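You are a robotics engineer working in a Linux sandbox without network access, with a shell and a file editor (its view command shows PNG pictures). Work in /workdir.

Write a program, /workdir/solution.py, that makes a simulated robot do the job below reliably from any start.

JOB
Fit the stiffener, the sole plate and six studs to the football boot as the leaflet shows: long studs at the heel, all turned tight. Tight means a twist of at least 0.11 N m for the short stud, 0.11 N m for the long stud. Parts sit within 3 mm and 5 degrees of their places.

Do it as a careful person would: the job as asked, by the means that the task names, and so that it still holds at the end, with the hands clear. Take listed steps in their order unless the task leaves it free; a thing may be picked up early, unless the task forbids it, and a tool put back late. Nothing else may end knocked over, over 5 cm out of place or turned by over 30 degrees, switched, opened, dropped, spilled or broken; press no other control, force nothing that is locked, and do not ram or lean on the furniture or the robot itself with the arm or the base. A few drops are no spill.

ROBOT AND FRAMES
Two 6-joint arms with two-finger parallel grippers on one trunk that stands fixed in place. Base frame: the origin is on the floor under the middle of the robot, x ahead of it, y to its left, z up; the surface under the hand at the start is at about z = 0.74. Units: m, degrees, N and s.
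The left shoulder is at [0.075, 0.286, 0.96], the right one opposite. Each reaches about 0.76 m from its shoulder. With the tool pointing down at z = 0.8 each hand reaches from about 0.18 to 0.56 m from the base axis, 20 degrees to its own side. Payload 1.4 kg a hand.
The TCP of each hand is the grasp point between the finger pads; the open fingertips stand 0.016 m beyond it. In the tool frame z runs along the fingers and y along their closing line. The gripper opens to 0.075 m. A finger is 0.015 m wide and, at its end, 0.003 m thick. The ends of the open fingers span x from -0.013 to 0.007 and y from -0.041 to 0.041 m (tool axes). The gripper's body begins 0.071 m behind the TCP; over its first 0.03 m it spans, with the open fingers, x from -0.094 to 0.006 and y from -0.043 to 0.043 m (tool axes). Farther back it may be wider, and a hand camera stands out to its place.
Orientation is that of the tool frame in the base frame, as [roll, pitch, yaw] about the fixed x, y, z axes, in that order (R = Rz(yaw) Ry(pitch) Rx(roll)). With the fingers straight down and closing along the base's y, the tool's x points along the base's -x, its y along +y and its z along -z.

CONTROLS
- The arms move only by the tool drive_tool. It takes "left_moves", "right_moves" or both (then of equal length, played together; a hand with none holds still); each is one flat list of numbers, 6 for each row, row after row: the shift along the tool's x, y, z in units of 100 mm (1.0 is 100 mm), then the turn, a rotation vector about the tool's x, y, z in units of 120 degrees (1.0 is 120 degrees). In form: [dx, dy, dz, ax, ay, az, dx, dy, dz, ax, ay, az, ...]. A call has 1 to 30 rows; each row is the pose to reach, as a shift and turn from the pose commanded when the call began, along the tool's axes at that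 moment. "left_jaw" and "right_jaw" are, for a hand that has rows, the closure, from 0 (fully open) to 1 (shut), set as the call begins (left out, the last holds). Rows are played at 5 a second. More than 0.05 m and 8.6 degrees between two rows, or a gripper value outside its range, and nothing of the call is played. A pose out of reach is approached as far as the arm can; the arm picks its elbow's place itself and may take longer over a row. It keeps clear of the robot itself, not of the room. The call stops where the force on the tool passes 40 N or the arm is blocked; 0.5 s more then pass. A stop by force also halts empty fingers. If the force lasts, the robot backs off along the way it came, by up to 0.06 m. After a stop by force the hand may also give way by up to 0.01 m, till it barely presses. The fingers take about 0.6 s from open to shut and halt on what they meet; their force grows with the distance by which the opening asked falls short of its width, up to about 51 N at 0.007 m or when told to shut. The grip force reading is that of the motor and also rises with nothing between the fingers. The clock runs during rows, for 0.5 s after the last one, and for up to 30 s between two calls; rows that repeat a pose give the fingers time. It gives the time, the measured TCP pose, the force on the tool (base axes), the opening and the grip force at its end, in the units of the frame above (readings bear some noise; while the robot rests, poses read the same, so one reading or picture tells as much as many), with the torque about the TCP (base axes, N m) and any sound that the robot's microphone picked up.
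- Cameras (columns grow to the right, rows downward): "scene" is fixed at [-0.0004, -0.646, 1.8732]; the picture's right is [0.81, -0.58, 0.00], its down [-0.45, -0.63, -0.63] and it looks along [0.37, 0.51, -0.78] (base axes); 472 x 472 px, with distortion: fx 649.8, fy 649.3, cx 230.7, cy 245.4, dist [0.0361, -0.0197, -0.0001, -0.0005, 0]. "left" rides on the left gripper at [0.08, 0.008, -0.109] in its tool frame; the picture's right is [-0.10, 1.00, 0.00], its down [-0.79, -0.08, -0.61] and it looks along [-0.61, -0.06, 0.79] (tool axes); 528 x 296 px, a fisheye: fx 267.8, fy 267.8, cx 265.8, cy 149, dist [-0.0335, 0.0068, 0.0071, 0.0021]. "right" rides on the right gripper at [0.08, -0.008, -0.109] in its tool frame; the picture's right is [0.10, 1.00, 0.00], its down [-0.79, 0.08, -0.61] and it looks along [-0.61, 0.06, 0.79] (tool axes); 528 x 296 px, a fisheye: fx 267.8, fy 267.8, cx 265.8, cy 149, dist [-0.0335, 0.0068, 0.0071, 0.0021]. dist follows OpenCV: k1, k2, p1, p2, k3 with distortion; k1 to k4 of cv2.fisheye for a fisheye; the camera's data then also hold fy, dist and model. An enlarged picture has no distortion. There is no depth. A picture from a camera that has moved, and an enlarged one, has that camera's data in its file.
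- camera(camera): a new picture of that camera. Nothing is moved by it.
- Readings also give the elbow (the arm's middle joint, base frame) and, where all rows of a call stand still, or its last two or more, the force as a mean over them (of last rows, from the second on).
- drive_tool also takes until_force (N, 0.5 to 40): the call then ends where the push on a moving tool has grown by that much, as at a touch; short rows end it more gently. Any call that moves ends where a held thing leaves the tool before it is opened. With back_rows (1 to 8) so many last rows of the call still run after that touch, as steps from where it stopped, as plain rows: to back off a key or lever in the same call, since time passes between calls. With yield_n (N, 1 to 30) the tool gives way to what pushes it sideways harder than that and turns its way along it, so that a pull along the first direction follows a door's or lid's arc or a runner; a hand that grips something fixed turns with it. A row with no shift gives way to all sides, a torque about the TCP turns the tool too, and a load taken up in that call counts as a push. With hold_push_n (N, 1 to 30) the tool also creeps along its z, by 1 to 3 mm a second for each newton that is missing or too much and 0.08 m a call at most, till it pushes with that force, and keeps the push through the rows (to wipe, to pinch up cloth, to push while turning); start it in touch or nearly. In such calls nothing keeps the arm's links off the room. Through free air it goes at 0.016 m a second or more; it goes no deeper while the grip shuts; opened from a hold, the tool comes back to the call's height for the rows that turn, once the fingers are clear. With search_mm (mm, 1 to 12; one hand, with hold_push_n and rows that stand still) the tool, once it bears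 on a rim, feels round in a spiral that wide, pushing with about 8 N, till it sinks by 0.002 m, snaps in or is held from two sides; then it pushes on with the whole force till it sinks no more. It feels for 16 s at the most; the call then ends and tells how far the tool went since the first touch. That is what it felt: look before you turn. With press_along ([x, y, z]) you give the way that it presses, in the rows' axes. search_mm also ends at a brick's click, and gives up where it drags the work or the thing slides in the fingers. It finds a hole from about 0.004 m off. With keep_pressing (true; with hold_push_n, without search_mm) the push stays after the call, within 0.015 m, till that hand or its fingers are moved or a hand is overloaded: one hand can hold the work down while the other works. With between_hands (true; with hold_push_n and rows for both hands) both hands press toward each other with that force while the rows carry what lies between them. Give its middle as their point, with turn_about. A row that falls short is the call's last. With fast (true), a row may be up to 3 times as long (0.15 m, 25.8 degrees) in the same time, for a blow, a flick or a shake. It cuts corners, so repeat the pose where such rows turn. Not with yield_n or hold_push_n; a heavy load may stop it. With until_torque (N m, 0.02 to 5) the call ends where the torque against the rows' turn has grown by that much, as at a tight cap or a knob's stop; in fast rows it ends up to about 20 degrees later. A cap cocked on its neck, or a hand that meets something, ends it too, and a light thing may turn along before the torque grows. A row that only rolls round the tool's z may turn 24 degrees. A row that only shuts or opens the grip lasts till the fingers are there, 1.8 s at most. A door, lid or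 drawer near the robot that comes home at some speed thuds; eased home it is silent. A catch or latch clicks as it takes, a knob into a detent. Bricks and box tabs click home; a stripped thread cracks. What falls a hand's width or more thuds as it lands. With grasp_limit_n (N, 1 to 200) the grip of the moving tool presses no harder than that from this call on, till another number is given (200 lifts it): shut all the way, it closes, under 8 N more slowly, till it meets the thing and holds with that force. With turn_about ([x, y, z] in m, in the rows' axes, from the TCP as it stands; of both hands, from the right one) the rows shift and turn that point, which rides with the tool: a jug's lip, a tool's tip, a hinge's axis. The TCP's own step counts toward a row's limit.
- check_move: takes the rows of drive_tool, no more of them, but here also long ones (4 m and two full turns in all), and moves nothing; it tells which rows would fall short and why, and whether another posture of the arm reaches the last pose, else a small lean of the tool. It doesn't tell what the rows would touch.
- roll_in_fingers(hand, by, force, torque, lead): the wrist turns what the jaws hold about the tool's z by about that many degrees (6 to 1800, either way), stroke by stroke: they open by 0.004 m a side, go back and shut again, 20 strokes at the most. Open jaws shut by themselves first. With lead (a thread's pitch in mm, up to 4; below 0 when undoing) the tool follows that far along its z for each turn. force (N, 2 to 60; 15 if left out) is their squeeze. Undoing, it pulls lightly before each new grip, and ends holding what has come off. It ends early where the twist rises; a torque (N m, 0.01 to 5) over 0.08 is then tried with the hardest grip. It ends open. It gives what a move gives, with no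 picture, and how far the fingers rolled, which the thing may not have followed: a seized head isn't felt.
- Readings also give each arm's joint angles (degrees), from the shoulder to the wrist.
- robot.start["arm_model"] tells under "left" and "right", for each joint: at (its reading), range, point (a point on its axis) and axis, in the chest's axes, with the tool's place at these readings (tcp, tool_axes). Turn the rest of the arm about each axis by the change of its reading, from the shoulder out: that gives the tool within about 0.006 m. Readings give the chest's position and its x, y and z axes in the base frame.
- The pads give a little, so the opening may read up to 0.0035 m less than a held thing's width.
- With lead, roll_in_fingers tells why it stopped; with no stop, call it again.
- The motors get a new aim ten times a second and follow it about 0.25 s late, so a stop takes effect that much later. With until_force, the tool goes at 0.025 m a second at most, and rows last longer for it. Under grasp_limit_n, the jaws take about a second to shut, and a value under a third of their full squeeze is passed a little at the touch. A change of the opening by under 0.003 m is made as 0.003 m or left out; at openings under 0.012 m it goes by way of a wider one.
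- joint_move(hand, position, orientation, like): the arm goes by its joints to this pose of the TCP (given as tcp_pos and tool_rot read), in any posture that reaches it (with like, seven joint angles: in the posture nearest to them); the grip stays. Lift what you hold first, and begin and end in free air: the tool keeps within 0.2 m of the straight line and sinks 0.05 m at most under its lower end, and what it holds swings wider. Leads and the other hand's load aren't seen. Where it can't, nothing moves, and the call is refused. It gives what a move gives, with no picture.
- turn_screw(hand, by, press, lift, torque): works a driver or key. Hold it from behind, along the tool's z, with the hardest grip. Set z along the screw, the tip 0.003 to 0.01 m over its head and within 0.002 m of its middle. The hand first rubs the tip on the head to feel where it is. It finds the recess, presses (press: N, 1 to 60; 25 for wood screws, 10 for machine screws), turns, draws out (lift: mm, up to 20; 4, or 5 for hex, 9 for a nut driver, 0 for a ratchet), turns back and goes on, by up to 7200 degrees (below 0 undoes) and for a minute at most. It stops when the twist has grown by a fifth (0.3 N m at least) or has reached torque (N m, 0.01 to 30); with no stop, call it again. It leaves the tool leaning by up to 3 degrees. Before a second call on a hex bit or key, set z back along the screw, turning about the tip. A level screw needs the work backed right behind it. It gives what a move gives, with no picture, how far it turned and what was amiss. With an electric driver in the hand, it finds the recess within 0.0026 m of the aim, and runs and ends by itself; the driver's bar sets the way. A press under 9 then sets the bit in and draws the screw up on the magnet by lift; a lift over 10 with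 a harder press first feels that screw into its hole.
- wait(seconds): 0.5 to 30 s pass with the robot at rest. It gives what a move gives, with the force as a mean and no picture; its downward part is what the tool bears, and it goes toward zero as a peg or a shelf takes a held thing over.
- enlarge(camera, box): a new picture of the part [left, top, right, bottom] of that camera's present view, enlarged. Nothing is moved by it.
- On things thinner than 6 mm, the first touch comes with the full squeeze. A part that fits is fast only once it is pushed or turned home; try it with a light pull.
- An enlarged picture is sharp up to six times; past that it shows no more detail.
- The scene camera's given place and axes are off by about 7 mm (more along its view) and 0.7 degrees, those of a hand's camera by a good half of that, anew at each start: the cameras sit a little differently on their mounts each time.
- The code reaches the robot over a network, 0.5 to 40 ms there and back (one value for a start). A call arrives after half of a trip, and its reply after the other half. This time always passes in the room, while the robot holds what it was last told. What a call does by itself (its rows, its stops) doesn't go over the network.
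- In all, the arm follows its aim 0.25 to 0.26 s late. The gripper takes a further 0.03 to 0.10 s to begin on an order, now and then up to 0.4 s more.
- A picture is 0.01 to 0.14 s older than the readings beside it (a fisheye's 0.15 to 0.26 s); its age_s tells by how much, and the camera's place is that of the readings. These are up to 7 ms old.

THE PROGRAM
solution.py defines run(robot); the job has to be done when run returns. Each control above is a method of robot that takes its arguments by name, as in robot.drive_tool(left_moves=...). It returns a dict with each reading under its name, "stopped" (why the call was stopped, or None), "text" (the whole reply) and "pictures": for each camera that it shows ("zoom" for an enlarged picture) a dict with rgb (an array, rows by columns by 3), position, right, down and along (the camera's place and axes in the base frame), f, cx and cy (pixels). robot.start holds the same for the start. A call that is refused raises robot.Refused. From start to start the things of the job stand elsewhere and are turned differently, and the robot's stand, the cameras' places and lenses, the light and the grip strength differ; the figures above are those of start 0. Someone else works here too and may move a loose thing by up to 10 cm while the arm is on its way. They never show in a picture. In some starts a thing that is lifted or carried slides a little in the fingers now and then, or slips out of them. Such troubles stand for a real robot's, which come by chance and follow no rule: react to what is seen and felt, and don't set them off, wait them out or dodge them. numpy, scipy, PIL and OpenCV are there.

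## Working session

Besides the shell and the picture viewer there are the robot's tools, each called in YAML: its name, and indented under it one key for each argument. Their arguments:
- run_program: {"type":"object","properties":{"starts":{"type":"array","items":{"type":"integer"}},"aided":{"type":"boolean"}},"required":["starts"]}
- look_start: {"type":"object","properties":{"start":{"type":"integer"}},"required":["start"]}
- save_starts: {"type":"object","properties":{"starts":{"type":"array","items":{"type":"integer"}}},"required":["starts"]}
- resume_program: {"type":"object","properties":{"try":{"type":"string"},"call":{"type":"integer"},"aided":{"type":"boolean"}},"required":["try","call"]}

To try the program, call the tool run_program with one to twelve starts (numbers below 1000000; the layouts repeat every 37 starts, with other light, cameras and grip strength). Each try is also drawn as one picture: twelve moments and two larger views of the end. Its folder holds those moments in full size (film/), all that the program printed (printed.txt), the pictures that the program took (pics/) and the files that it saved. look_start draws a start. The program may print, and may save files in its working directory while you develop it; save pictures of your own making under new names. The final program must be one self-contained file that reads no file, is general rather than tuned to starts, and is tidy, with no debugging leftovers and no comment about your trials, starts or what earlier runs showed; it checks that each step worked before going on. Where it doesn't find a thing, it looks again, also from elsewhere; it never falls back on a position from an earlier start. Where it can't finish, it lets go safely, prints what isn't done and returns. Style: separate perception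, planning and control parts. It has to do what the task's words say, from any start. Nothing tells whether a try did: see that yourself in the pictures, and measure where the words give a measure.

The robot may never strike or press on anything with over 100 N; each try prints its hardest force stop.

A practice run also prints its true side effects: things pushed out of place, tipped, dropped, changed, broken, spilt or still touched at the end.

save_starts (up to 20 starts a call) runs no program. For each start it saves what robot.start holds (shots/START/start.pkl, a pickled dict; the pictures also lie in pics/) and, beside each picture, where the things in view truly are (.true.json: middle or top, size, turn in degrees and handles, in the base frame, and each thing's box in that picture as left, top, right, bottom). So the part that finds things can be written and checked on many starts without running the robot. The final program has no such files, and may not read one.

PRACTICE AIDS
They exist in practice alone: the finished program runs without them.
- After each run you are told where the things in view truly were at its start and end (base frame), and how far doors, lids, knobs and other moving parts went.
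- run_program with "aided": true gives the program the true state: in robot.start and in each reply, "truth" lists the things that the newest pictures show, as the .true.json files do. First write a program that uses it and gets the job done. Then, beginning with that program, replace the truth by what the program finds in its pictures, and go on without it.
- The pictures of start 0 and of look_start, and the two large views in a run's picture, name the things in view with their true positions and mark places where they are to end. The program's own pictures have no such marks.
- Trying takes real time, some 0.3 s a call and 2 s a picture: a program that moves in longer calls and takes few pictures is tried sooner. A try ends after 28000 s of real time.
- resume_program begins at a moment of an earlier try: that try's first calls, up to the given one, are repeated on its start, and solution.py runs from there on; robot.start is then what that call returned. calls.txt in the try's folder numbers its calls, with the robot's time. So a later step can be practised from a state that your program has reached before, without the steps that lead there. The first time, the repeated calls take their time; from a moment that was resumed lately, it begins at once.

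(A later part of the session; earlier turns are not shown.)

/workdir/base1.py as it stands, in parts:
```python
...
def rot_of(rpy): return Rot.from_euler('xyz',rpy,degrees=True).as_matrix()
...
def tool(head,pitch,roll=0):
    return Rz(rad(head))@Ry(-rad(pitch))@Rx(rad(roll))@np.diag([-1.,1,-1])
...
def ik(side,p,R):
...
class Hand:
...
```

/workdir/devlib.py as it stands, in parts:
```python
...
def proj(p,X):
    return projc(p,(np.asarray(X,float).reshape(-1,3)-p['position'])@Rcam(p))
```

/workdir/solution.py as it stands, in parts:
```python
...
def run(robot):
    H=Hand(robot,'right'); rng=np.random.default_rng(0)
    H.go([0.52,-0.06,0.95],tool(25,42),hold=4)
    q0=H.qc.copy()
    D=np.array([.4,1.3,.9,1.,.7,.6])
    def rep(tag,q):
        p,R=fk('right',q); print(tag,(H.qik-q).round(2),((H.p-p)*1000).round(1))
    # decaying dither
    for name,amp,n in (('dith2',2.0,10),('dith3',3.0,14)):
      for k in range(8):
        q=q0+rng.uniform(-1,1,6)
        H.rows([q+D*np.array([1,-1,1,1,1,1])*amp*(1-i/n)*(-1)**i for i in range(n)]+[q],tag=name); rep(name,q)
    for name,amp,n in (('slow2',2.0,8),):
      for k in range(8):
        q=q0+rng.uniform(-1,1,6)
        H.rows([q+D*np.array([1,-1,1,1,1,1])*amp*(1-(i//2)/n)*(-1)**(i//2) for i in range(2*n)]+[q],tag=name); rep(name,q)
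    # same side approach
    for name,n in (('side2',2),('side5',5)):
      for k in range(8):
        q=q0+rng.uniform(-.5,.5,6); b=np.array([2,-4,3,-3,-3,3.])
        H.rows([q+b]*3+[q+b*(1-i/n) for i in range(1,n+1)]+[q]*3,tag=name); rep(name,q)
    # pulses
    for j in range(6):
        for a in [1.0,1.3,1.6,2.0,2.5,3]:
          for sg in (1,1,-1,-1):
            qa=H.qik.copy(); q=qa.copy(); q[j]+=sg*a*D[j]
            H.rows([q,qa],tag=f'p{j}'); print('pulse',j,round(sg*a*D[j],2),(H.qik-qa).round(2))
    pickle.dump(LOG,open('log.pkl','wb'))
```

run_program:
  starts: [1]

```text
start 1: the program crashed; ended at 27 s after 10 calls; force stops 0; side effects: none; picture: runs/006_start1/film.png
truly, at the start (base frame, m): stiffener middle [0.495, 0.224, 0.746], turned -111.0 degrees; sole plate middle [0.362, 0.278, 0.746], turned -75.0 degrees; short stud middle [0.51, -0.268, 0.763], turned -97.0 degrees; short stud middle [0.499, -0.367, 0.763], turned -97.0 degrees; short stud middle [0.56, -0.274, 0.763], turned -97.0 degrees; short stud middle [0.554, -0.323, 0.763], turned -97.0 degrees; long stud middle [0.505, -0.317, 0.765], turned -97.0 degrees; long stud middle [0.548, -0.373, 0.765], turned -97.0 degrees
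truly, at the end (base frame, m): stiffener middle [0.495, 0.224, 0.746], turned -111.0 degrees; sole plate middle [0.362, 0.278, 0.746], turned -75.0 degrees; short stud middle [0.51, -0.268, 0.763], turned -97.0 degrees; short stud middle [0.499, -0.367, 0.763], turned -97.0 degrees; short stud middle [0.56, -0.274, 0.763], turned -97.0 degrees; short stud middle [0.554, -0.323, 0.763], turned -97.0 degrees; long stud middle [0.505, -0.317, 0.765], turned -97.0 degrees; long stud middle [0.548, -0.373, 0.765], turned -97.0 degrees; leaflet middle [0.81, -0.075, 0.873], turned -101.0 degrees; stud block middle [0.529, -0.32, 0.749], turned -97.0 degrees
dith2 [-0.14 -0.22  0.26  0.37  0.05 -0.22] [-1.5 -2.3 -0.7]
dith2 [-0.03 -0.23 -0.09 -0.41 -0.03  0.25] [1.8 0.8 3.5]
dith2 [-0.29  0.54  0.42  0.04  0.02 -0.37] [-0.4 -3.5 -7.5]
dith2 [ 0.11 -0.09  0.28  0.34  0.27 -0.19] [-2.8  0.3 -1.8]
dith2 [-0.3  -0.14  0.18 -0.19  0.24 -0.07] [ 0.9 -1.8  0.4]
dith2 [-0.17 -0.06  0.69  0.26  0.26  0.17] [-3.1 -2.4 -4.7]
dith2 [ 0.06 -0.62  0.74  0.11  0.06  0.13] [-3.4 -0.9  0.3]
dith2 [-0.05  0.46  0.43 -0.22  0.32 -0.26] [-1.1 -0.3 -6.3]
Traceback (most recent call last):
  File "solution.py", line 76, in run
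    H.rows([q+D*np.array([1,-1,1,1,1,1])*amp*(1-i/n)*(-1)**i for i in range(n)]+[q],tag=name); rep(name,q)
    ~~~~~~^^^^^^^^^^^^^^^^^^^^^^^^^^^^^^^^^^^^^^^^^^^^^^^^^^^^^^^^^^^^^^^^^^^^^^^^^^^^^^^^^^^
  File "solution.py", line 49, in rows
    r=s.robot.drive_tool(**a,**kw); s.take(r); s.qc=np.array(qs[-1],float)
Refused: row 2 steps farther than a row can; nothing moved
```

```bash
cd /workdir; d=$(ls -d runs/* | tail -1); grep -v pulse $d/printed.txt; grep pulse $d/printed.txt | python3 -c "
import sys,re,collections
D=collections.defaultdict(list)
for l in sys.stdin:
    v=[float(x) for x in re.findall(r'-?\d+\.?\d*',l)]
    j=int(v[0]); D[(j,abs(v[1]))].append('%5.2f(%4.2f)'%(v[2+j],max(abs(x) for i,x in enumerate(v[2:]) if i!=j)))
for k,v in D.items(): print(k,*v)
"
```

```text
dith2 [-0.14 -0.22  0.26  0.37  0.05 -0.22] [-1.5 -2.3 -0.7]
dith2 [-0.03 -0.23 -0.09 -0.41 -0.03  0.25] [1.8 0.8 3.5]
dith2 [-0.29  0.54  0.42  0.04  0.02 -0.37] [-0.4 -3.5 -7.5]
dith2 [ 0.11 -0.09  0.28  0.34  0.27 -0.19] [-2.8  0.3 -1.8]
dith2 [-0.3  -0.14  0.18 -0.19  0.24 -0.07] [ 0.9 -1.8  0.4]
dith2 [-0.17 -0.06  0.69  0.26  0.26  0.17] [-3.1 -2.4 -4.7]
dith2 [ 0.06 -0.62  0.74  0.11  0.06  0.13] [-3.4 -0.9  0.3]
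dith2 [-0.05  0.46  0.43 -0.22  0.32 -0.26] [-1.1 -0.3 -6.3]
Traceback (most recent call last):
  File "solution.py", line 76, in run
    H.rows([q+D*np.array([1,-1,1,1,1,1])*amp*(1-i/n)*(-1)**i for i in range(n)]+[q],tag=name); rep(name,q)
    ~~~~~~^^^^^^^^^^^^^^^^^^^^^^^^^^^^^^^^^^^^^^^^^^^^^^^^^^^^^^^^^^^^^^^^^^^^^^^^^^^^^^^^^^^
  File "solution.py", line 49, in rows
    r=s.robot.drive_tool(**a,**kw); s.take(r); s.qc=np.array(qs[-1],float)
Refused: row 2 steps farther than a row can; nothing moved
```

```bash
cd /workdir; sed -i "s/(('dith2',2.0,10),('dith3',3.0,14))/()/; s/(('slow2',2.0,8),)/(('slow2',1.8,12),)/" solution.py; sed -i 's/b=np.array(\[2,-4,3,-3,-3,3.\])/b=np.array([1.5,-3,2.5,-2.5,-2.5,2.5])/' solution.py
```

```text
(no output)
```

run_program:
  starts: [1]

```text
start 1: the program ran to its end; ended at 222 s after 169 calls; force stops 0; side effects: none; picture: runs/007_start1/film.png
truly, at the start (base frame, m): stiffener middle [0.495, 0.224, 0.746], turned -111.0 degrees; sole plate middle [0.362, 0.278, 0.746], turned -75.0 degrees; short stud middle [0.51, -0.268, 0.763], turned -97.0 degrees; short stud middle [0.499, -0.367, 0.763], turned -97.0 degrees; short stud middle [0.56, -0.274, 0.763], turned -97.0 degrees; short stud middle [0.554, -0.323, 0.763], turned -97.0 degrees; long stud middle [0.505, -0.317, 0.765], turned -97.0 degrees; long stud middle [0.548, -0.373, 0.765], turned -97.0 degrees
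truly, at the end (base frame, m): stiffener middle [0.495, 0.224, 0.746], turned -111.0 degrees; sole plate middle [0.362, 0.278, 0.746], turned -75.0 degrees; short stud middle [0.51, -0.268, 0.763], turned -97.0 degrees; short stud middle [0.499, -0.367, 0.763], turned -97.0 degrees; short stud middle [0.56, -0.274, 0.763], turned -97.0 degrees; short stud middle [0.554, -0.323, 0.763], turned -97.0 degrees; long stud middle [0.505, -0.317, 0.765], turned -97.0 degrees; long stud middle [0.548, -0.373, 0.765], turned -97.0 degrees; stud block middle [0.529, -0.32, 0.749], turned -97.0 degrees; leaflet middle [0.81, -0.075, 0.873], turned -101.0 degrees
  0.01]
pulse 3 -3.0 [ 0.05 -0.04  0.05 -1.01  0.03  0.01]
pulse 3 -3.0 [-0.02 -0.04  0.05 -0.71  0.08 -0.04]
pulse 4 0.7 [-0.    0.01 -0.02  0.01 -0.06  0.08]
pulse 4 0.7 [-0.02 -0.02  0.03 -0.01  0.01 -0.02]
pulse 4 -0.7 [-0.02  0.01 -0.01  0.    0.01 -0.01]
pulse 4 -0.7 [-0.07  0.09 -0.08 -0.   -0.02  0.02]
pulse 4 0.91 [ 0.06 -0.01  0.01 -0.01  0.02 -0.03]
pulse 4 0.91 [0. 0. 0. 0. 0. 0.]
pulse 4 -0.91 [-0.05  0.01 -0.01  0.    0.03 -0.04]
pulse 4 -0.91 [0. 0. 0. 0. 0. 0.]
pulse 4 1.12 [ 0.04  0.01 -0.02  0.01 -0.03  0.03]
pulse 4 1.12 [-0.04 -0.01  0.02 -0.01  0.03 -0.03]
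pulse 4 -1.12 [-0.   -0.01  0.01  0.   -0.1  -0.  ]
pulse 4 -1.12 [ 0.02  0.02 -0.03  0.01 -0.01  0.02]
pulse 4 1.4 [ 0.06  0.   -0.    0.   -0.04  0.05]
pulse 4 1.4 [ 0.02 -0.06  0.06 -0.01  0.05 -0.07]
pulse 4 -1.4 [ 0.01 -0.01 -0.01  0.03 -0.2   0.01]
pulse 4 -1.4 [-0.04  0.    0.02 -0.01 -0.24  0.05]
pulse 4 1.75 [-0.06 -0.01  0.03 -0.04  0.33 -0.05]
pulse 4 1.75 [ 0.02 -0.01  0.04 -0.04  0.29  0.02]
pulse 4 -1.75 [ 0.1   0.01 -0.04  0.05 -0.46  0.08]
pulse 4 -1.75 [-0.05 -0.04  0.04  0.02 -0.37 -0.04]
pulse 4 2.1 [-0.    0.03 -0.   -0.05  0.46 -0.08]
pulse 4 2.1 [-0.09  0.    0.02 -0.03  0.29  0.01]
pulse 4 -2.1 [ 0.11  0.02 -0.13  0.13 -0.66  0.09]
pulse 4 -2.1 [ 0.01 -0.01  0.04 -0.02 -0.35 -0.07]
pulse 5 0.6 [-0.06  0.01 -0.02  0.01 -0.02  0.03]
pulse 5 0.6 [-0.02  0.01 -0.01  0.    0.01 -0.01]
pulse 5 -0.6 [ 0.02  0.02 -0.03  0.01 -0.01  0.02]
pulse 5 -0.6 [-0.04 -0.01  0.02 -0.01  0.03 -0.03]
pulse 5 0.78 [ 0.03  0.01  0.01 -0.02 -0.02  0.02]
pulse 5 0.78 [-0.01  0.   -0.    0.01 -0.05  0.07]
pulse 5 -0.78 [ 0.   -0.01 -0.02  0.02  0.    0.  ]
pulse 5 -0.78 [-0.02  0.01 -0.01  0.   -0.02 -0.1 ]
pulse 5 0.96 [-0.03 -0.02  0.05 -0.04  0.12 -0.03]
pulse 5 0.96 [ 0.04  0.01 -0.01  0.01 -0.12  0.03]
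pulse 5 -0.96 [-0.04  0.02 -0.03  0.01  0.02 -0.03]
pulse 5 -0.96 [-0.03 -0.    0.   -0.    0.02 -0.02]
pulse 5 1.2 [ 0.   -0.01 -0.02  0.02  0.    0.  ]
pulse 5 1.2 [0. 0. 0. 0. 0. 0.]
pulse 5 -1.2 [ 0.    0.    0.02 -0.03 -0.02 -0.24]
pulse 5 -1.2 [ 0.04 -0.02  0.03 -0.02 -0.01 -0.12]
pulse 5 1.5 [ 0.01  0.   -0.    0.01  0.07  0.17]
pulse 5 1.5 [ 0.05  0.02 -0.03  0.03 -0.11  0.28]
pulse 5 -1.5 [-0.   -0.02  0.02 -0.01  0.   -0.4 ]
pulse 5 -1.5 [-0.02  0.01 -0.   -0.01 -0.01 -0.25]
pulse 5 1.8 [-0.05  0.01  0.01 -0.01  0.09  0.27]
pulse 5 1.8 [-0.    0.01 -0.04  0.05 -0.04  0.31]
pulse 5 -1.8 [ 0.11 -0.01  0.02 -0.02 -0.1  -0.39]
pulse 5 -1.8 [-0.    0.    0.   -0.02  0.04 -0.32]
```

```bash
cd /workdir; d=$(ls -d runs/* | tail -1); grep -v pulse $d/printed.txt; grep pulse $d/printed.txt | python3 -c "
import sys,re,collections
D=collections.defaultdict(list)
for l in sys.stdin:
    v=[float(x) for x in re.findall(r'-?\d+\.?\d*',l)]
    j=int(v[0]); D[(j,abs(v[1]))].append('%5.2f(%4.2f)'%(v[2+j],max(abs(x) for i,x in enumerate(v[2:]) if i!=j)))
for k,v in D.items(): print(k,*v)
"
```

```text
slow2 [-0.05  0.3   0.05  0.05  0.05 -0.01] [-0.2 -0.5 -3.1]
slow2 [-0.09  0.34 -0.08 -0.    0.16 -0.15] [ 0.4 -0.3 -2.4]
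slow2 [-0.07  0.42 -0.01  0.18 -0.04  0.  ] [-0.2 -1.  -4. ]
slow2 [ 0.01  0.35  0.35 -0.17  0.03 -0.04] [-0.8 -0.3 -5. ]
slow2 [-0.12 -0.01  0.55 -0.18  0.01  0.01] [-1.1 -1.7 -3.1]
slow2 [-0.03  0.2   0.26  0.05 -0.08 -0.03] [-0.9 -1.1 -3.6]
slow2 [-0.24  0.39  0.28 -0.14  0.12 -0.16] [ 0.1 -2.1 -4.9]
slow2 [ 0.01  0.15  0.3   0.04 -0.09  0.08] [-1.2 -0.8 -3.3]
side2 [ 0.39 -0.97  0.96 -0.73 -0.68  0.63] [-2.1  1.2  3.8]
side2 [ 0.36 -1.14  1.15 -0.88 -0.67  0.41] [-2.2  0.7  4.3]
side2 [ 0.28 -1.2   1.31 -0.95 -0.47  0.64] [-2.5  0.6  3.9]
side2 [ 0.29 -1.1   1.3  -1.09 -0.71  0.34] [-1.6  0.1  3.5]
side2 [ 0.39 -0.85  0.96 -0.95 -0.84  0.47] [-1.1  1.   3.3]
side2 [ 0.36 -1.06  1.19 -1.03 -0.6   0.5 ] [-1.9  1.   3.6]
side2 [ 0.32 -0.91  0.9  -0.82 -0.54  0.69] [-1.4  1.3  3.9]
side2 [ 0.29 -1.2   1.76 -1.31 -0.49  0.5 ] [-3.   0.2  1.8]
side5 [ 0.32 -1.17  1.06 -1.14 -0.7   0.62] [-0.7  1.1  5.8]
side5 [ 0.19 -1.14  1.25 -1.02 -0.32  0.57] [-1.8  0.5  4. ]
side5 [ 0.32 -1.02  1.04 -0.88 -0.7   0.71] [-1.6  0.7  4. ]
side5 [ 0.38 -1.36  1.42 -1.16 -0.65  0.79] [-2.5  1.1  5.1]
side5 [ 0.25 -1.28  1.42 -1.07 -0.41  0.39] [-2.4  0.3  4.2]
side5 [ 0.45 -1.01  0.99 -0.7  -0.63  0.5 ] [-2.6  1.6  3.8]
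side5 [ 0.34 -0.99  1.17 -1.14 -0.68  0.6 ] [-1.4  1.   3.5]
side5 [ 0.43 -1.12  1.54 -1.22 -0.68  0.54] [-2.8  1.1  2.3]
(0, 0.4)  0.10(0.12)  0.03(0.02)  0.05(0.13) -0.02(0.18)
(0, 0.52) -0.09(0.16)  0.03(0.02)  0.06(0.14)  0.04(0.22)
(0, 0.64) -0.11(0.18)  0.01(0.08) -0.03(0.08) -0.06(0.14)
(0, 0.8)  0.02(0.02)  0.01(0.02) -0.01(0.09)  0.00(0.07)
(0, 1.0) -0.09(0.16) -0.05(0.03) -0.24(0.19) -0.07(0.22)
(0, 1.2) -0.10(0.10)  0.00(0.00) -0.18(0.11) -0.16(0.05)
(1, 1.3)  0.03(0.06) -0.06(0.04)  0.02(0.08)  0.01(0.02)
(1, 1.69)  0.03(0.10)  0.00(0.02)  0.01(0.03) -0.01(0.02)
(1, 2.08)  0.24(0.11) -0.05(0.37) -0.07(0.14) -0.09(0.17)
(1, 2.6)  0.39(0.05)  0.38(0.05) -0.19(0.06)  0.01(0.07)
(1, 3.25)  0.79(0.22)  0.55(0.13) -0.62(0.10) -0.67(0.11)
(1, 3.9)  1.34(0.09)  0.62(0.10) -1.12(0.08) -0.67(0.08)
(2, 0.9)  0.16(0.11)  0.03(0.12) -0.01(0.02) -0.00(0.04)
(2, 1.17)  0.19(0.07)  0.11(0.07) -0.02(0.08)  0.00(0.07)
(2, 1.44)  0.41(0.11)  0.35(0.14)  0.03(0.02) -0.04(0.03)
(2, 1.8)  0.59(0.08)  0.87(0.14) -0.27(0.08) -0.02(0.07)
(2, 2.25)  0.60(0.17)  0.79(0.11) -0.65(0.07)  0.09(0.14)
(2, 2.7)  1.74(0.03)  0.47(0.26) -0.89(0.12) -0.43(0.10)
(3, 1.0) -0.09(0.12) -0.00(0.03)  0.01(0.02) -0.01(0.03)
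(3, 1.3) -0.01(0.03)  0.09(0.14) -0.15(0.13)  0.05(0.10)
(3, 1.6)  0.02(0.05)  0.01(0.06) -0.24(0.07) -0.07(0.05)
(3, 2.0)  0.30(0.09)  0.16(0.12) -0.26(0.09)  0.01(0.02)
(3, 2.5)  0.46(0.11)  0.53(0.07) -0.74(0.08) -0.16(0.13)
(3, 3.0)  0.96(0.04)  0.67(0.06) -1.01(0.05) -0.71(0.08)
(4, 0.7) -0.06(0.08)  0.01(0.03)  0.01(0.02) -0.02(0.09)
(4, 0.91)  0.02(0.06)  0.00(0.00)  0.03(0.05)  0.00(0.00)
(4, 1.12) -0.03(0.04)  0.03(0.04) -0.10(0.01) -0.01(0.03)
(4, 1.4) -0.04(0.06)  0.05(0.07) -0.20(0.03) -0.24(0.05)
(4, 1.75)  0.33(0.06)  0.29(0.04) -0.46(0.10) -0.37(0.05)
(4, 2.1)  0.46(0.08)  0.29(0.09) -0.66(0.13) -0.35(0.07)
(5, 0.6)  0.03(0.06) -0.01(0.02)  0.02(0.03) -0.03(0.04)
(5, 0.78)  0.02(0.03)  0.07(0.05)  0.00(0.02) -0.10(0.02)
(5, 0.96) -0.03(0.12)  0.03(0.12) -0.03(0.04) -0.02(0.03)
(5, 1.2)  0.00(0.02)  0.00(0.00) -0.24(0.03) -0.12(0.04)
(5, 1.5)  0.17(0.07)  0.28(0.11) -0.40(0.02) -0.25(0.02)
(5, 1.8)  0.27(0.09)  0.31(0.05) -0.39(0.11) -0.32(0.04)
```

```bash
cd /workdir; cat devlib.py base1.py > solution.py; cat >> solution.py <<'E'
PICS=[]
def shot(robot,H,pts=None,margin=12,minw=88,tag=''):
    if pts is None: r=robot.camera(camera=H.side); p=r['pictures'][H.side]
    else:
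        c=dict(robot.start['pictures'][H.side]); k=1 if H.side=='left' else -1
        R0=rot_of(robot.start[H.side+'_tool_rot']); p0=np.array(robot.start[H.side+'_tcp_pos'])
        X=(np.array(pts)-H.p)@H.R@R0.T+p0
        uv=proj(c,X); lo=uv.min(0)-margin; hi=uv.max(0)+margin; w=min(296,max(minw,*(hi-lo))); m=(lo+hi)/2
        m=np.clip(m,w/2,[528-w/2,296-w/2])
        r=robot.enlarge(camera=H.side,box=[int(m[0]-w/2),int(m[1]-w/2),int(m[0]+w/2),int(m[1]+w/2)]); p=r['pictures']['zoom']
    PICS.append(dict(pic=p,side=H.side,q=H.q,qik=H.qik,qc=H.qc.copy(),p=H.p,R=H.R,tag=tag,gap=H.r[H.side+'_finger_gap']))
    return p
INS=np.array([(.548,.101,.86),(.51,.102,.86),(.555,-.034,.86),(.499,-.033,.86),(.554,-.087,.86),(.507,-.087,.86)])
def run(robot):
    H=Hand(robot,'right'); L=Hand(robot,'left'); rng=np.random.default_rng(0)
    H.go([0.45,-0.15,0.96],tool(20,35),hold=1)
    for P,hd,th in [((.53,-.06,.93),25,30),((.53,-.06,.90),25,35),((.53,-.06,.90),55,35),((.53,-.06,.90),-5,35),((.53,-.06,.90),25,35),((.53,-.06,.90),25,48),
        ((.55,-.03,.90),60,45),((.55,-.03,.90),0,45),((.5,-.09,.90),25,25),((.5,-.09,.90),-15,25),((.5,-.09,.90),70,25),((.5,-.04,.92),30,20),
        ((.52,.02,.92),35,40),((.51,.1,.90),42,45),((.548,.1,.90),40,48),((.548,.1,.90),10,48),((.548,.1,.90),65,48),((.548,.1,.90),40,48),((.53,.0,.95),30,40),((.5,-.1,.97),30,30)]:
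        H.go(P,tool(hd,th),hold=4)
        shot(robot,H,tag='boot'); shot(robot,H,INS[2:],margin=25,tag='fore'); shot(robot,H,INS[:2],margin=30,tag='heel')
    S=np.array([[.51,-.268,.765],[.499,-.367,.765],[.56,-.274,.765],[.554,-.323,.765],[.505,-.317,.765],[.548,-.373,.765]])
    H.go([.5,-.28,.92],tool(0,20),hold=1)
    for P,hd,th in [((.54,-.32,.82),0,0),((.53,-.32,.81),0,20),((.52,-.3,.80),0,45),((.52,-.3,.80),40,45)]:
        H.go(P,tool(hd,th),hold=4)
        shot(robot,H,tag='block'); shot(robot,H,S,margin=25,tag='studs');shot(robot,H,S[[0,4]],margin=25,tag='studs')
    H.go([.35,-.35,.95],tool(0,10),hold=1)
    for P,hd,th in [((.42,.29,.88),0,-20),((.40,.29,.83),0,0),((.37,.31,.80),-90,10),((.37,.31,.80),0,35)]:
        L.go(P,tool(hd,th),hold=4)
        shot(robot,L,tag='plate'); shot(robot,L,[[.35,.38,.74],[.315,.37,.74],[.35,.28,.74]],margin=35,tag='plateh'); shot(robot,L,[[.394,.253,.74],[.339,.239,.74],[.406,.2,.74],[.36,.188,.74]],margin=35,tag='platef')
    for P,hd,th in [((.5,.25,.84),0,0),((.5,.23,.80),-20,10),((.48,.24,.80),-20,45)]:
        L.go(P,tool(hd,th),hold=4)
        shot(robot,L,tag='stiff'); shot(robot,L,[[.51,.266,.745],[.479,.182,.745]],margin=25,tag='stiffz')
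    L.go([.45,.22,.95],tool(-20,25),hold=1)
    for P,hd,th in [((.53,.06,.93),-30,30),((.53,.05,.91),-90,40),((.53,.05,.91),0,35),((.52,-.02,.92),-40,45),((.53,.05,.91),-60,40),((.52,.1,.92),-20,25),((.5,.05,.91),90,-10)]:
        L.go(P,tool(hd,th),hold=4)
        shot(robot,L,tag='boot'); shot(robot,L,INS[2:],margin=25,tag='fore'); shot(robot,L,INS[:2],margin=30,tag='heel')
    pickle.dump(PICS,open('pics.pkl','wb'))
E
python3 - <<'E'
src=open('/workdir/solution.py').read()
exec(src)
# dry run for reach
class Rb:
    start=pickle.load(open('/workdir/shots/1/start.pkl','rb'))
def go(s,p,R,**kw):
    q=ik(s.side,np.array(p,float),R)
    if q is None or abs(q[3])>87 or abs(q[5])>117 or q[2]<30: print(s.side,p,q)
Hand.go=go
shot=lambda *a,**k:0
import os; os.chdir('/tmp')
run(Rb)
E
```

```text
right (0.54, -0.32, 0.82) [-2.186 73.844 23.809 82.347  0.    -2.186]
left (0.42, 0.29, 0.88) [-1.25  53.677 55.913 90.406 -0.428 -1.175]
```

```bash
cd /workdir; sed -i 's/((.54,-.32,.82),0,0)/((.50,-.32,.82),0,0)/; s/((.42,.29,.88),0,-20)/((.39,.29,.86),0,-20)/' solution.py
```

```text
(no output)
```

run_program:
  starts: [1]

```text
start 1: the program ran to its end; ended at 110 s after 153 calls; force stops 0; side effects: none; picture: runs/008_start1/film.png
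truly, at the start (base frame, m): stiffener middle [0.495, 0.224, 0.746], turned -111.0 degrees; sole plate middle [0.362, 0.278, 0.746], turned -75.0 degrees; short stud middle [0.51, -0.268, 0.763], turned -97.0 degrees; short stud middle [0.499, -0.367, 0.763], turned -97.0 degrees; short stud middle [0.56, -0.274, 0.763], turned -97.0 degrees; short stud middle [0.554, -0.323, 0.763], turned -97.0 degrees; long stud middle [0.505, -0.317, 0.765], turned -97.0 degrees; long stud middle [0.548, -0.373, 0.765], turned -97.0 degrees
truly, at the end (base frame, m): stiffener middle [0.495, 0.224, 0.746], turned -111.0 degrees; sole plate middle [0.362, 0.278, 0.746], turned -75.0 degrees; short stud middle [0.511, -0.268, 0.763], turned -95.0 degrees; short stud middle [0.499, -0.366, 0.763], turned -97.0 degrees; short stud middle [0.56, -0.273, 0.763], turned -97.0 degrees; short stud middle [0.554, -0.323, 0.763], turned -97.0 degrees; long stud middle [0.505, -0.317, 0.765], turned -97.0 degrees; long stud middle [0.548, -0.372, 0.765], turned -97.0 degrees; stud block middle [0.529, -0.32, 0.749], turned -97.0 degrees; leaflet middle [0.81, -0.075, 0.873], turned -101.0 degrees
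```

```bash
cd /workdir; cat runs/008_start1/printed.txt; cat > pm.py <<'E'
import pickle,cv2,numpy as np
def sheet(ims,out,cols,sc=1,labels=None):
    o=[]
    for i,im in enumerate(ims):
        im=cv2.resize(np.ascontiguousarray(im),None,fx=sc,fy=sc,interpolation=cv2.INTER_CUBIC if sc>1 else cv2.INTER_AREA)
        if im.ndim==2: im=cv2.cvtColor(im,cv2.COLOR_GRAY2RGB)
        cv2.putText(im,str(labels[i] if labels else i),(3,14),0,0.5,(255,255,0),1); o.append(im)
    H=max(i.shape[0] for i in o);W=max(i.shape[1] for i in o)
    o=[cv2.copyMakeBorder(i,0,H-i.shape[0],0,W-i.shape[1],0) for i in o]
    while len(o)%cols: o.append(o[0]*0)
    cv2.imwrite(out,np.vstack([np.hstack(o[i:i+cols]) for i in range(0,len(o),cols)])[...,::-1])
E
python3 -c "
from pm import *
P=pickle.load(open('runs/008_start1/pics.pkl','rb'))
I=[i for i,p in enumerate(P) if p['tag']=='boot']
sheet([P[i]['pic']['rgb'] for i in I],'v/a.png',4,0.85,I)
I=[i for i,p in enumerate(P) if p['tag'] in ('studs','stiffz')]
sheet([P[i]['pic']['rgb'] for i in I],'v/b.png',4,0.9,I)
"
```

```text
(no output)
```

View /workdir/v/a.png

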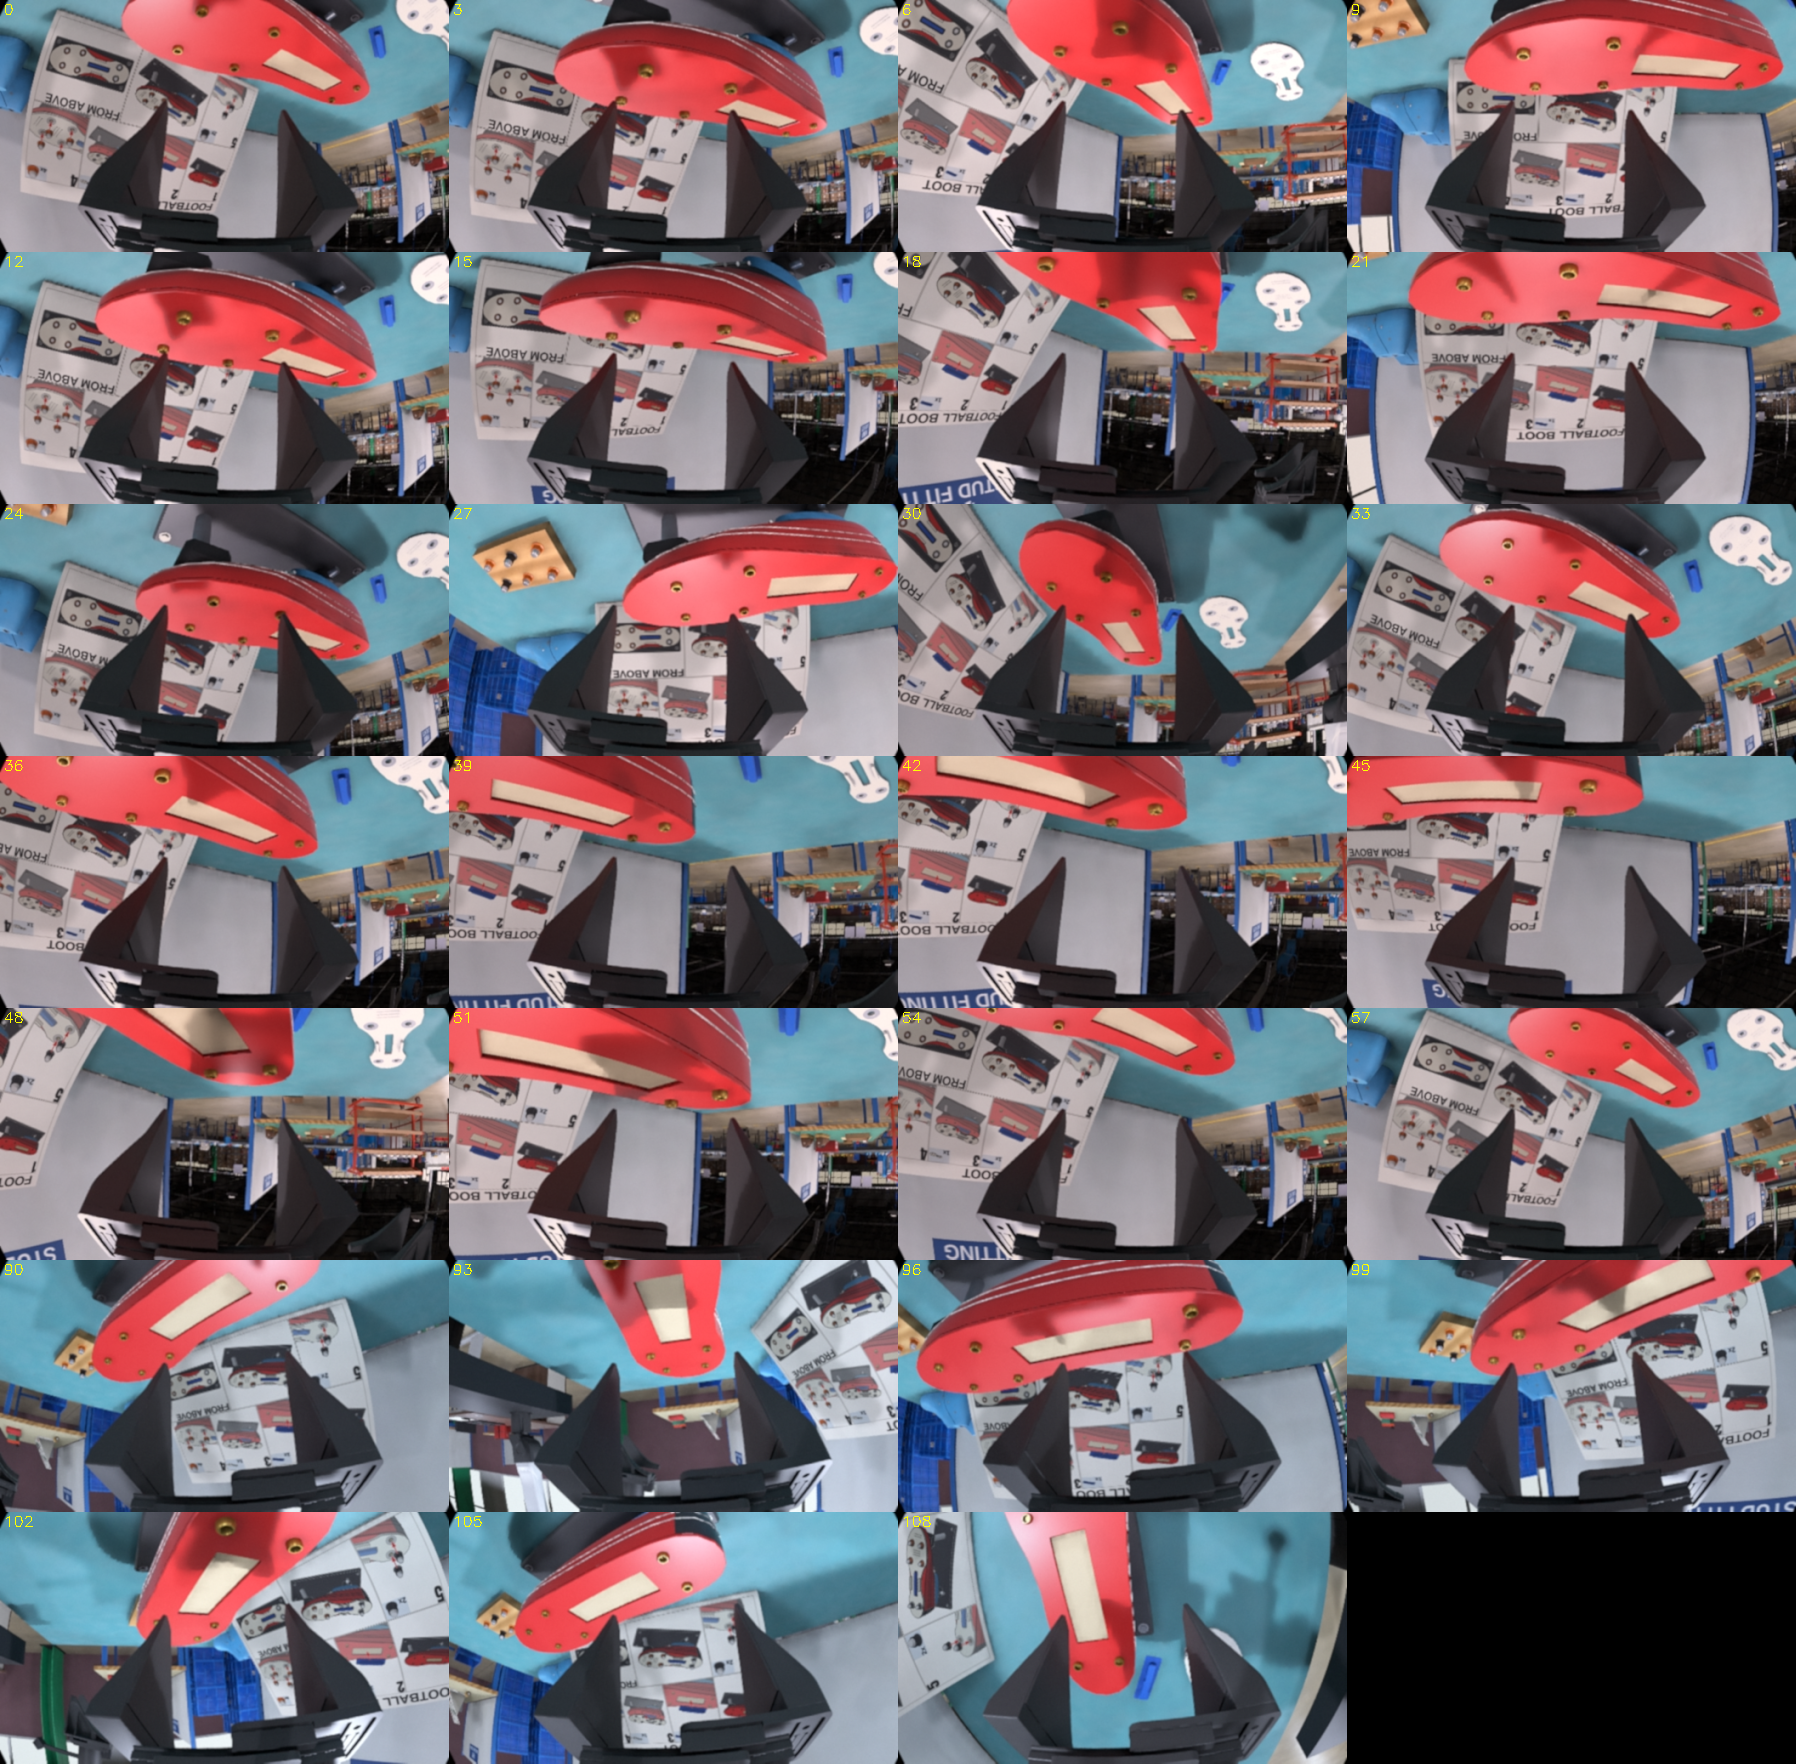

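View /workdir/v/b.png

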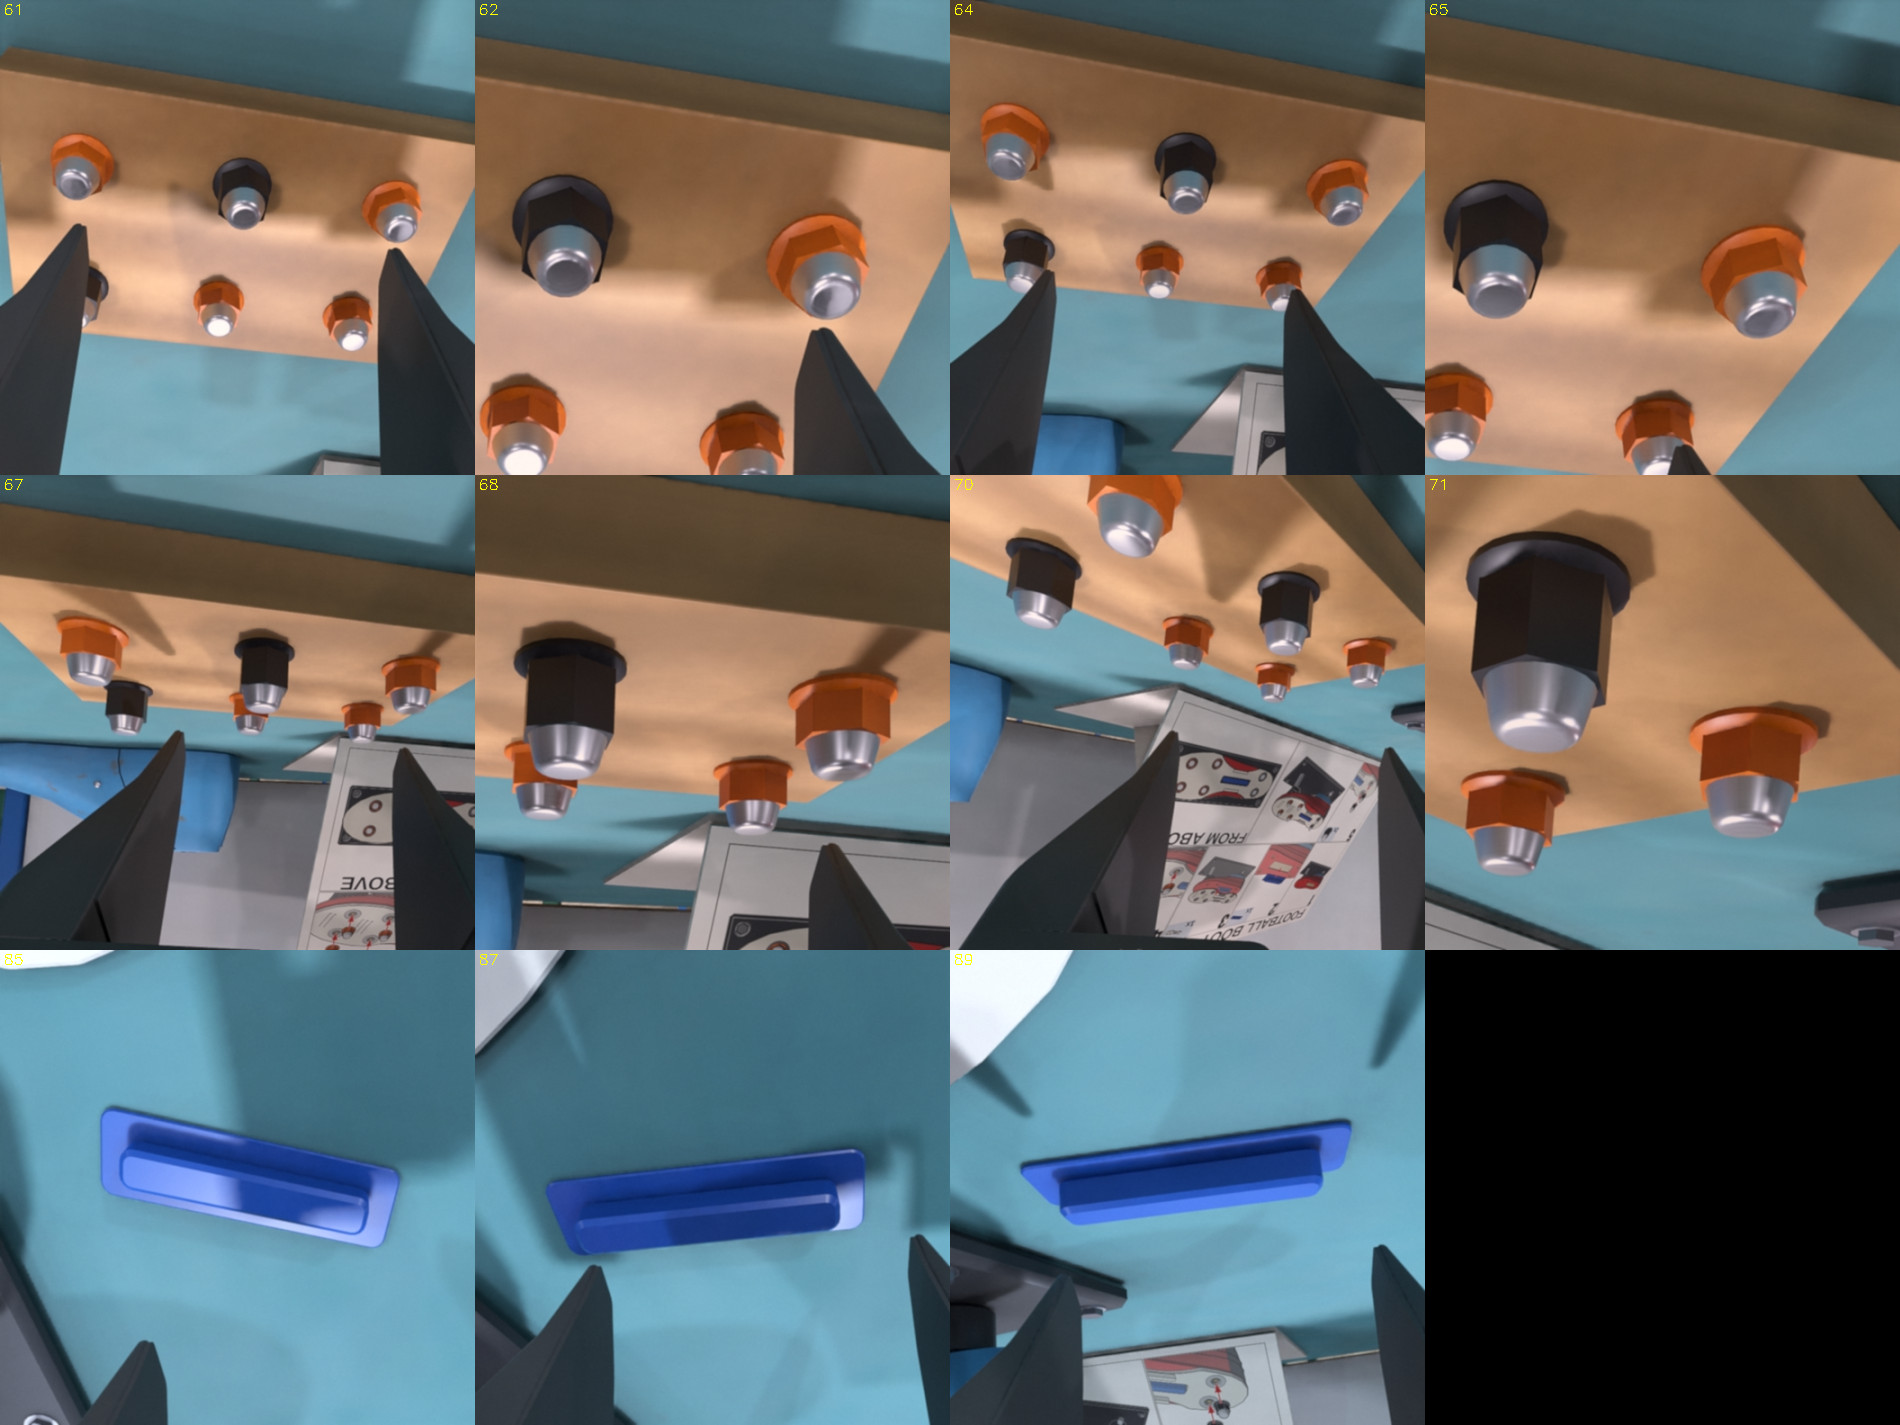

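```bash
cd /workdir; python3 -c "
from pm import *
P=pickle.load(open('runs/008_start1/pics.pkl','rb'))
I=[i for i,p in enumerate(P) if p['tag'] in ('plateh','platef')]
I+=[4,16,41,44]
sheet([P[i]['pic']['rgb'] for i in I],'v/b.png',4,0.9,I)
"
```

```text
(no output)
```

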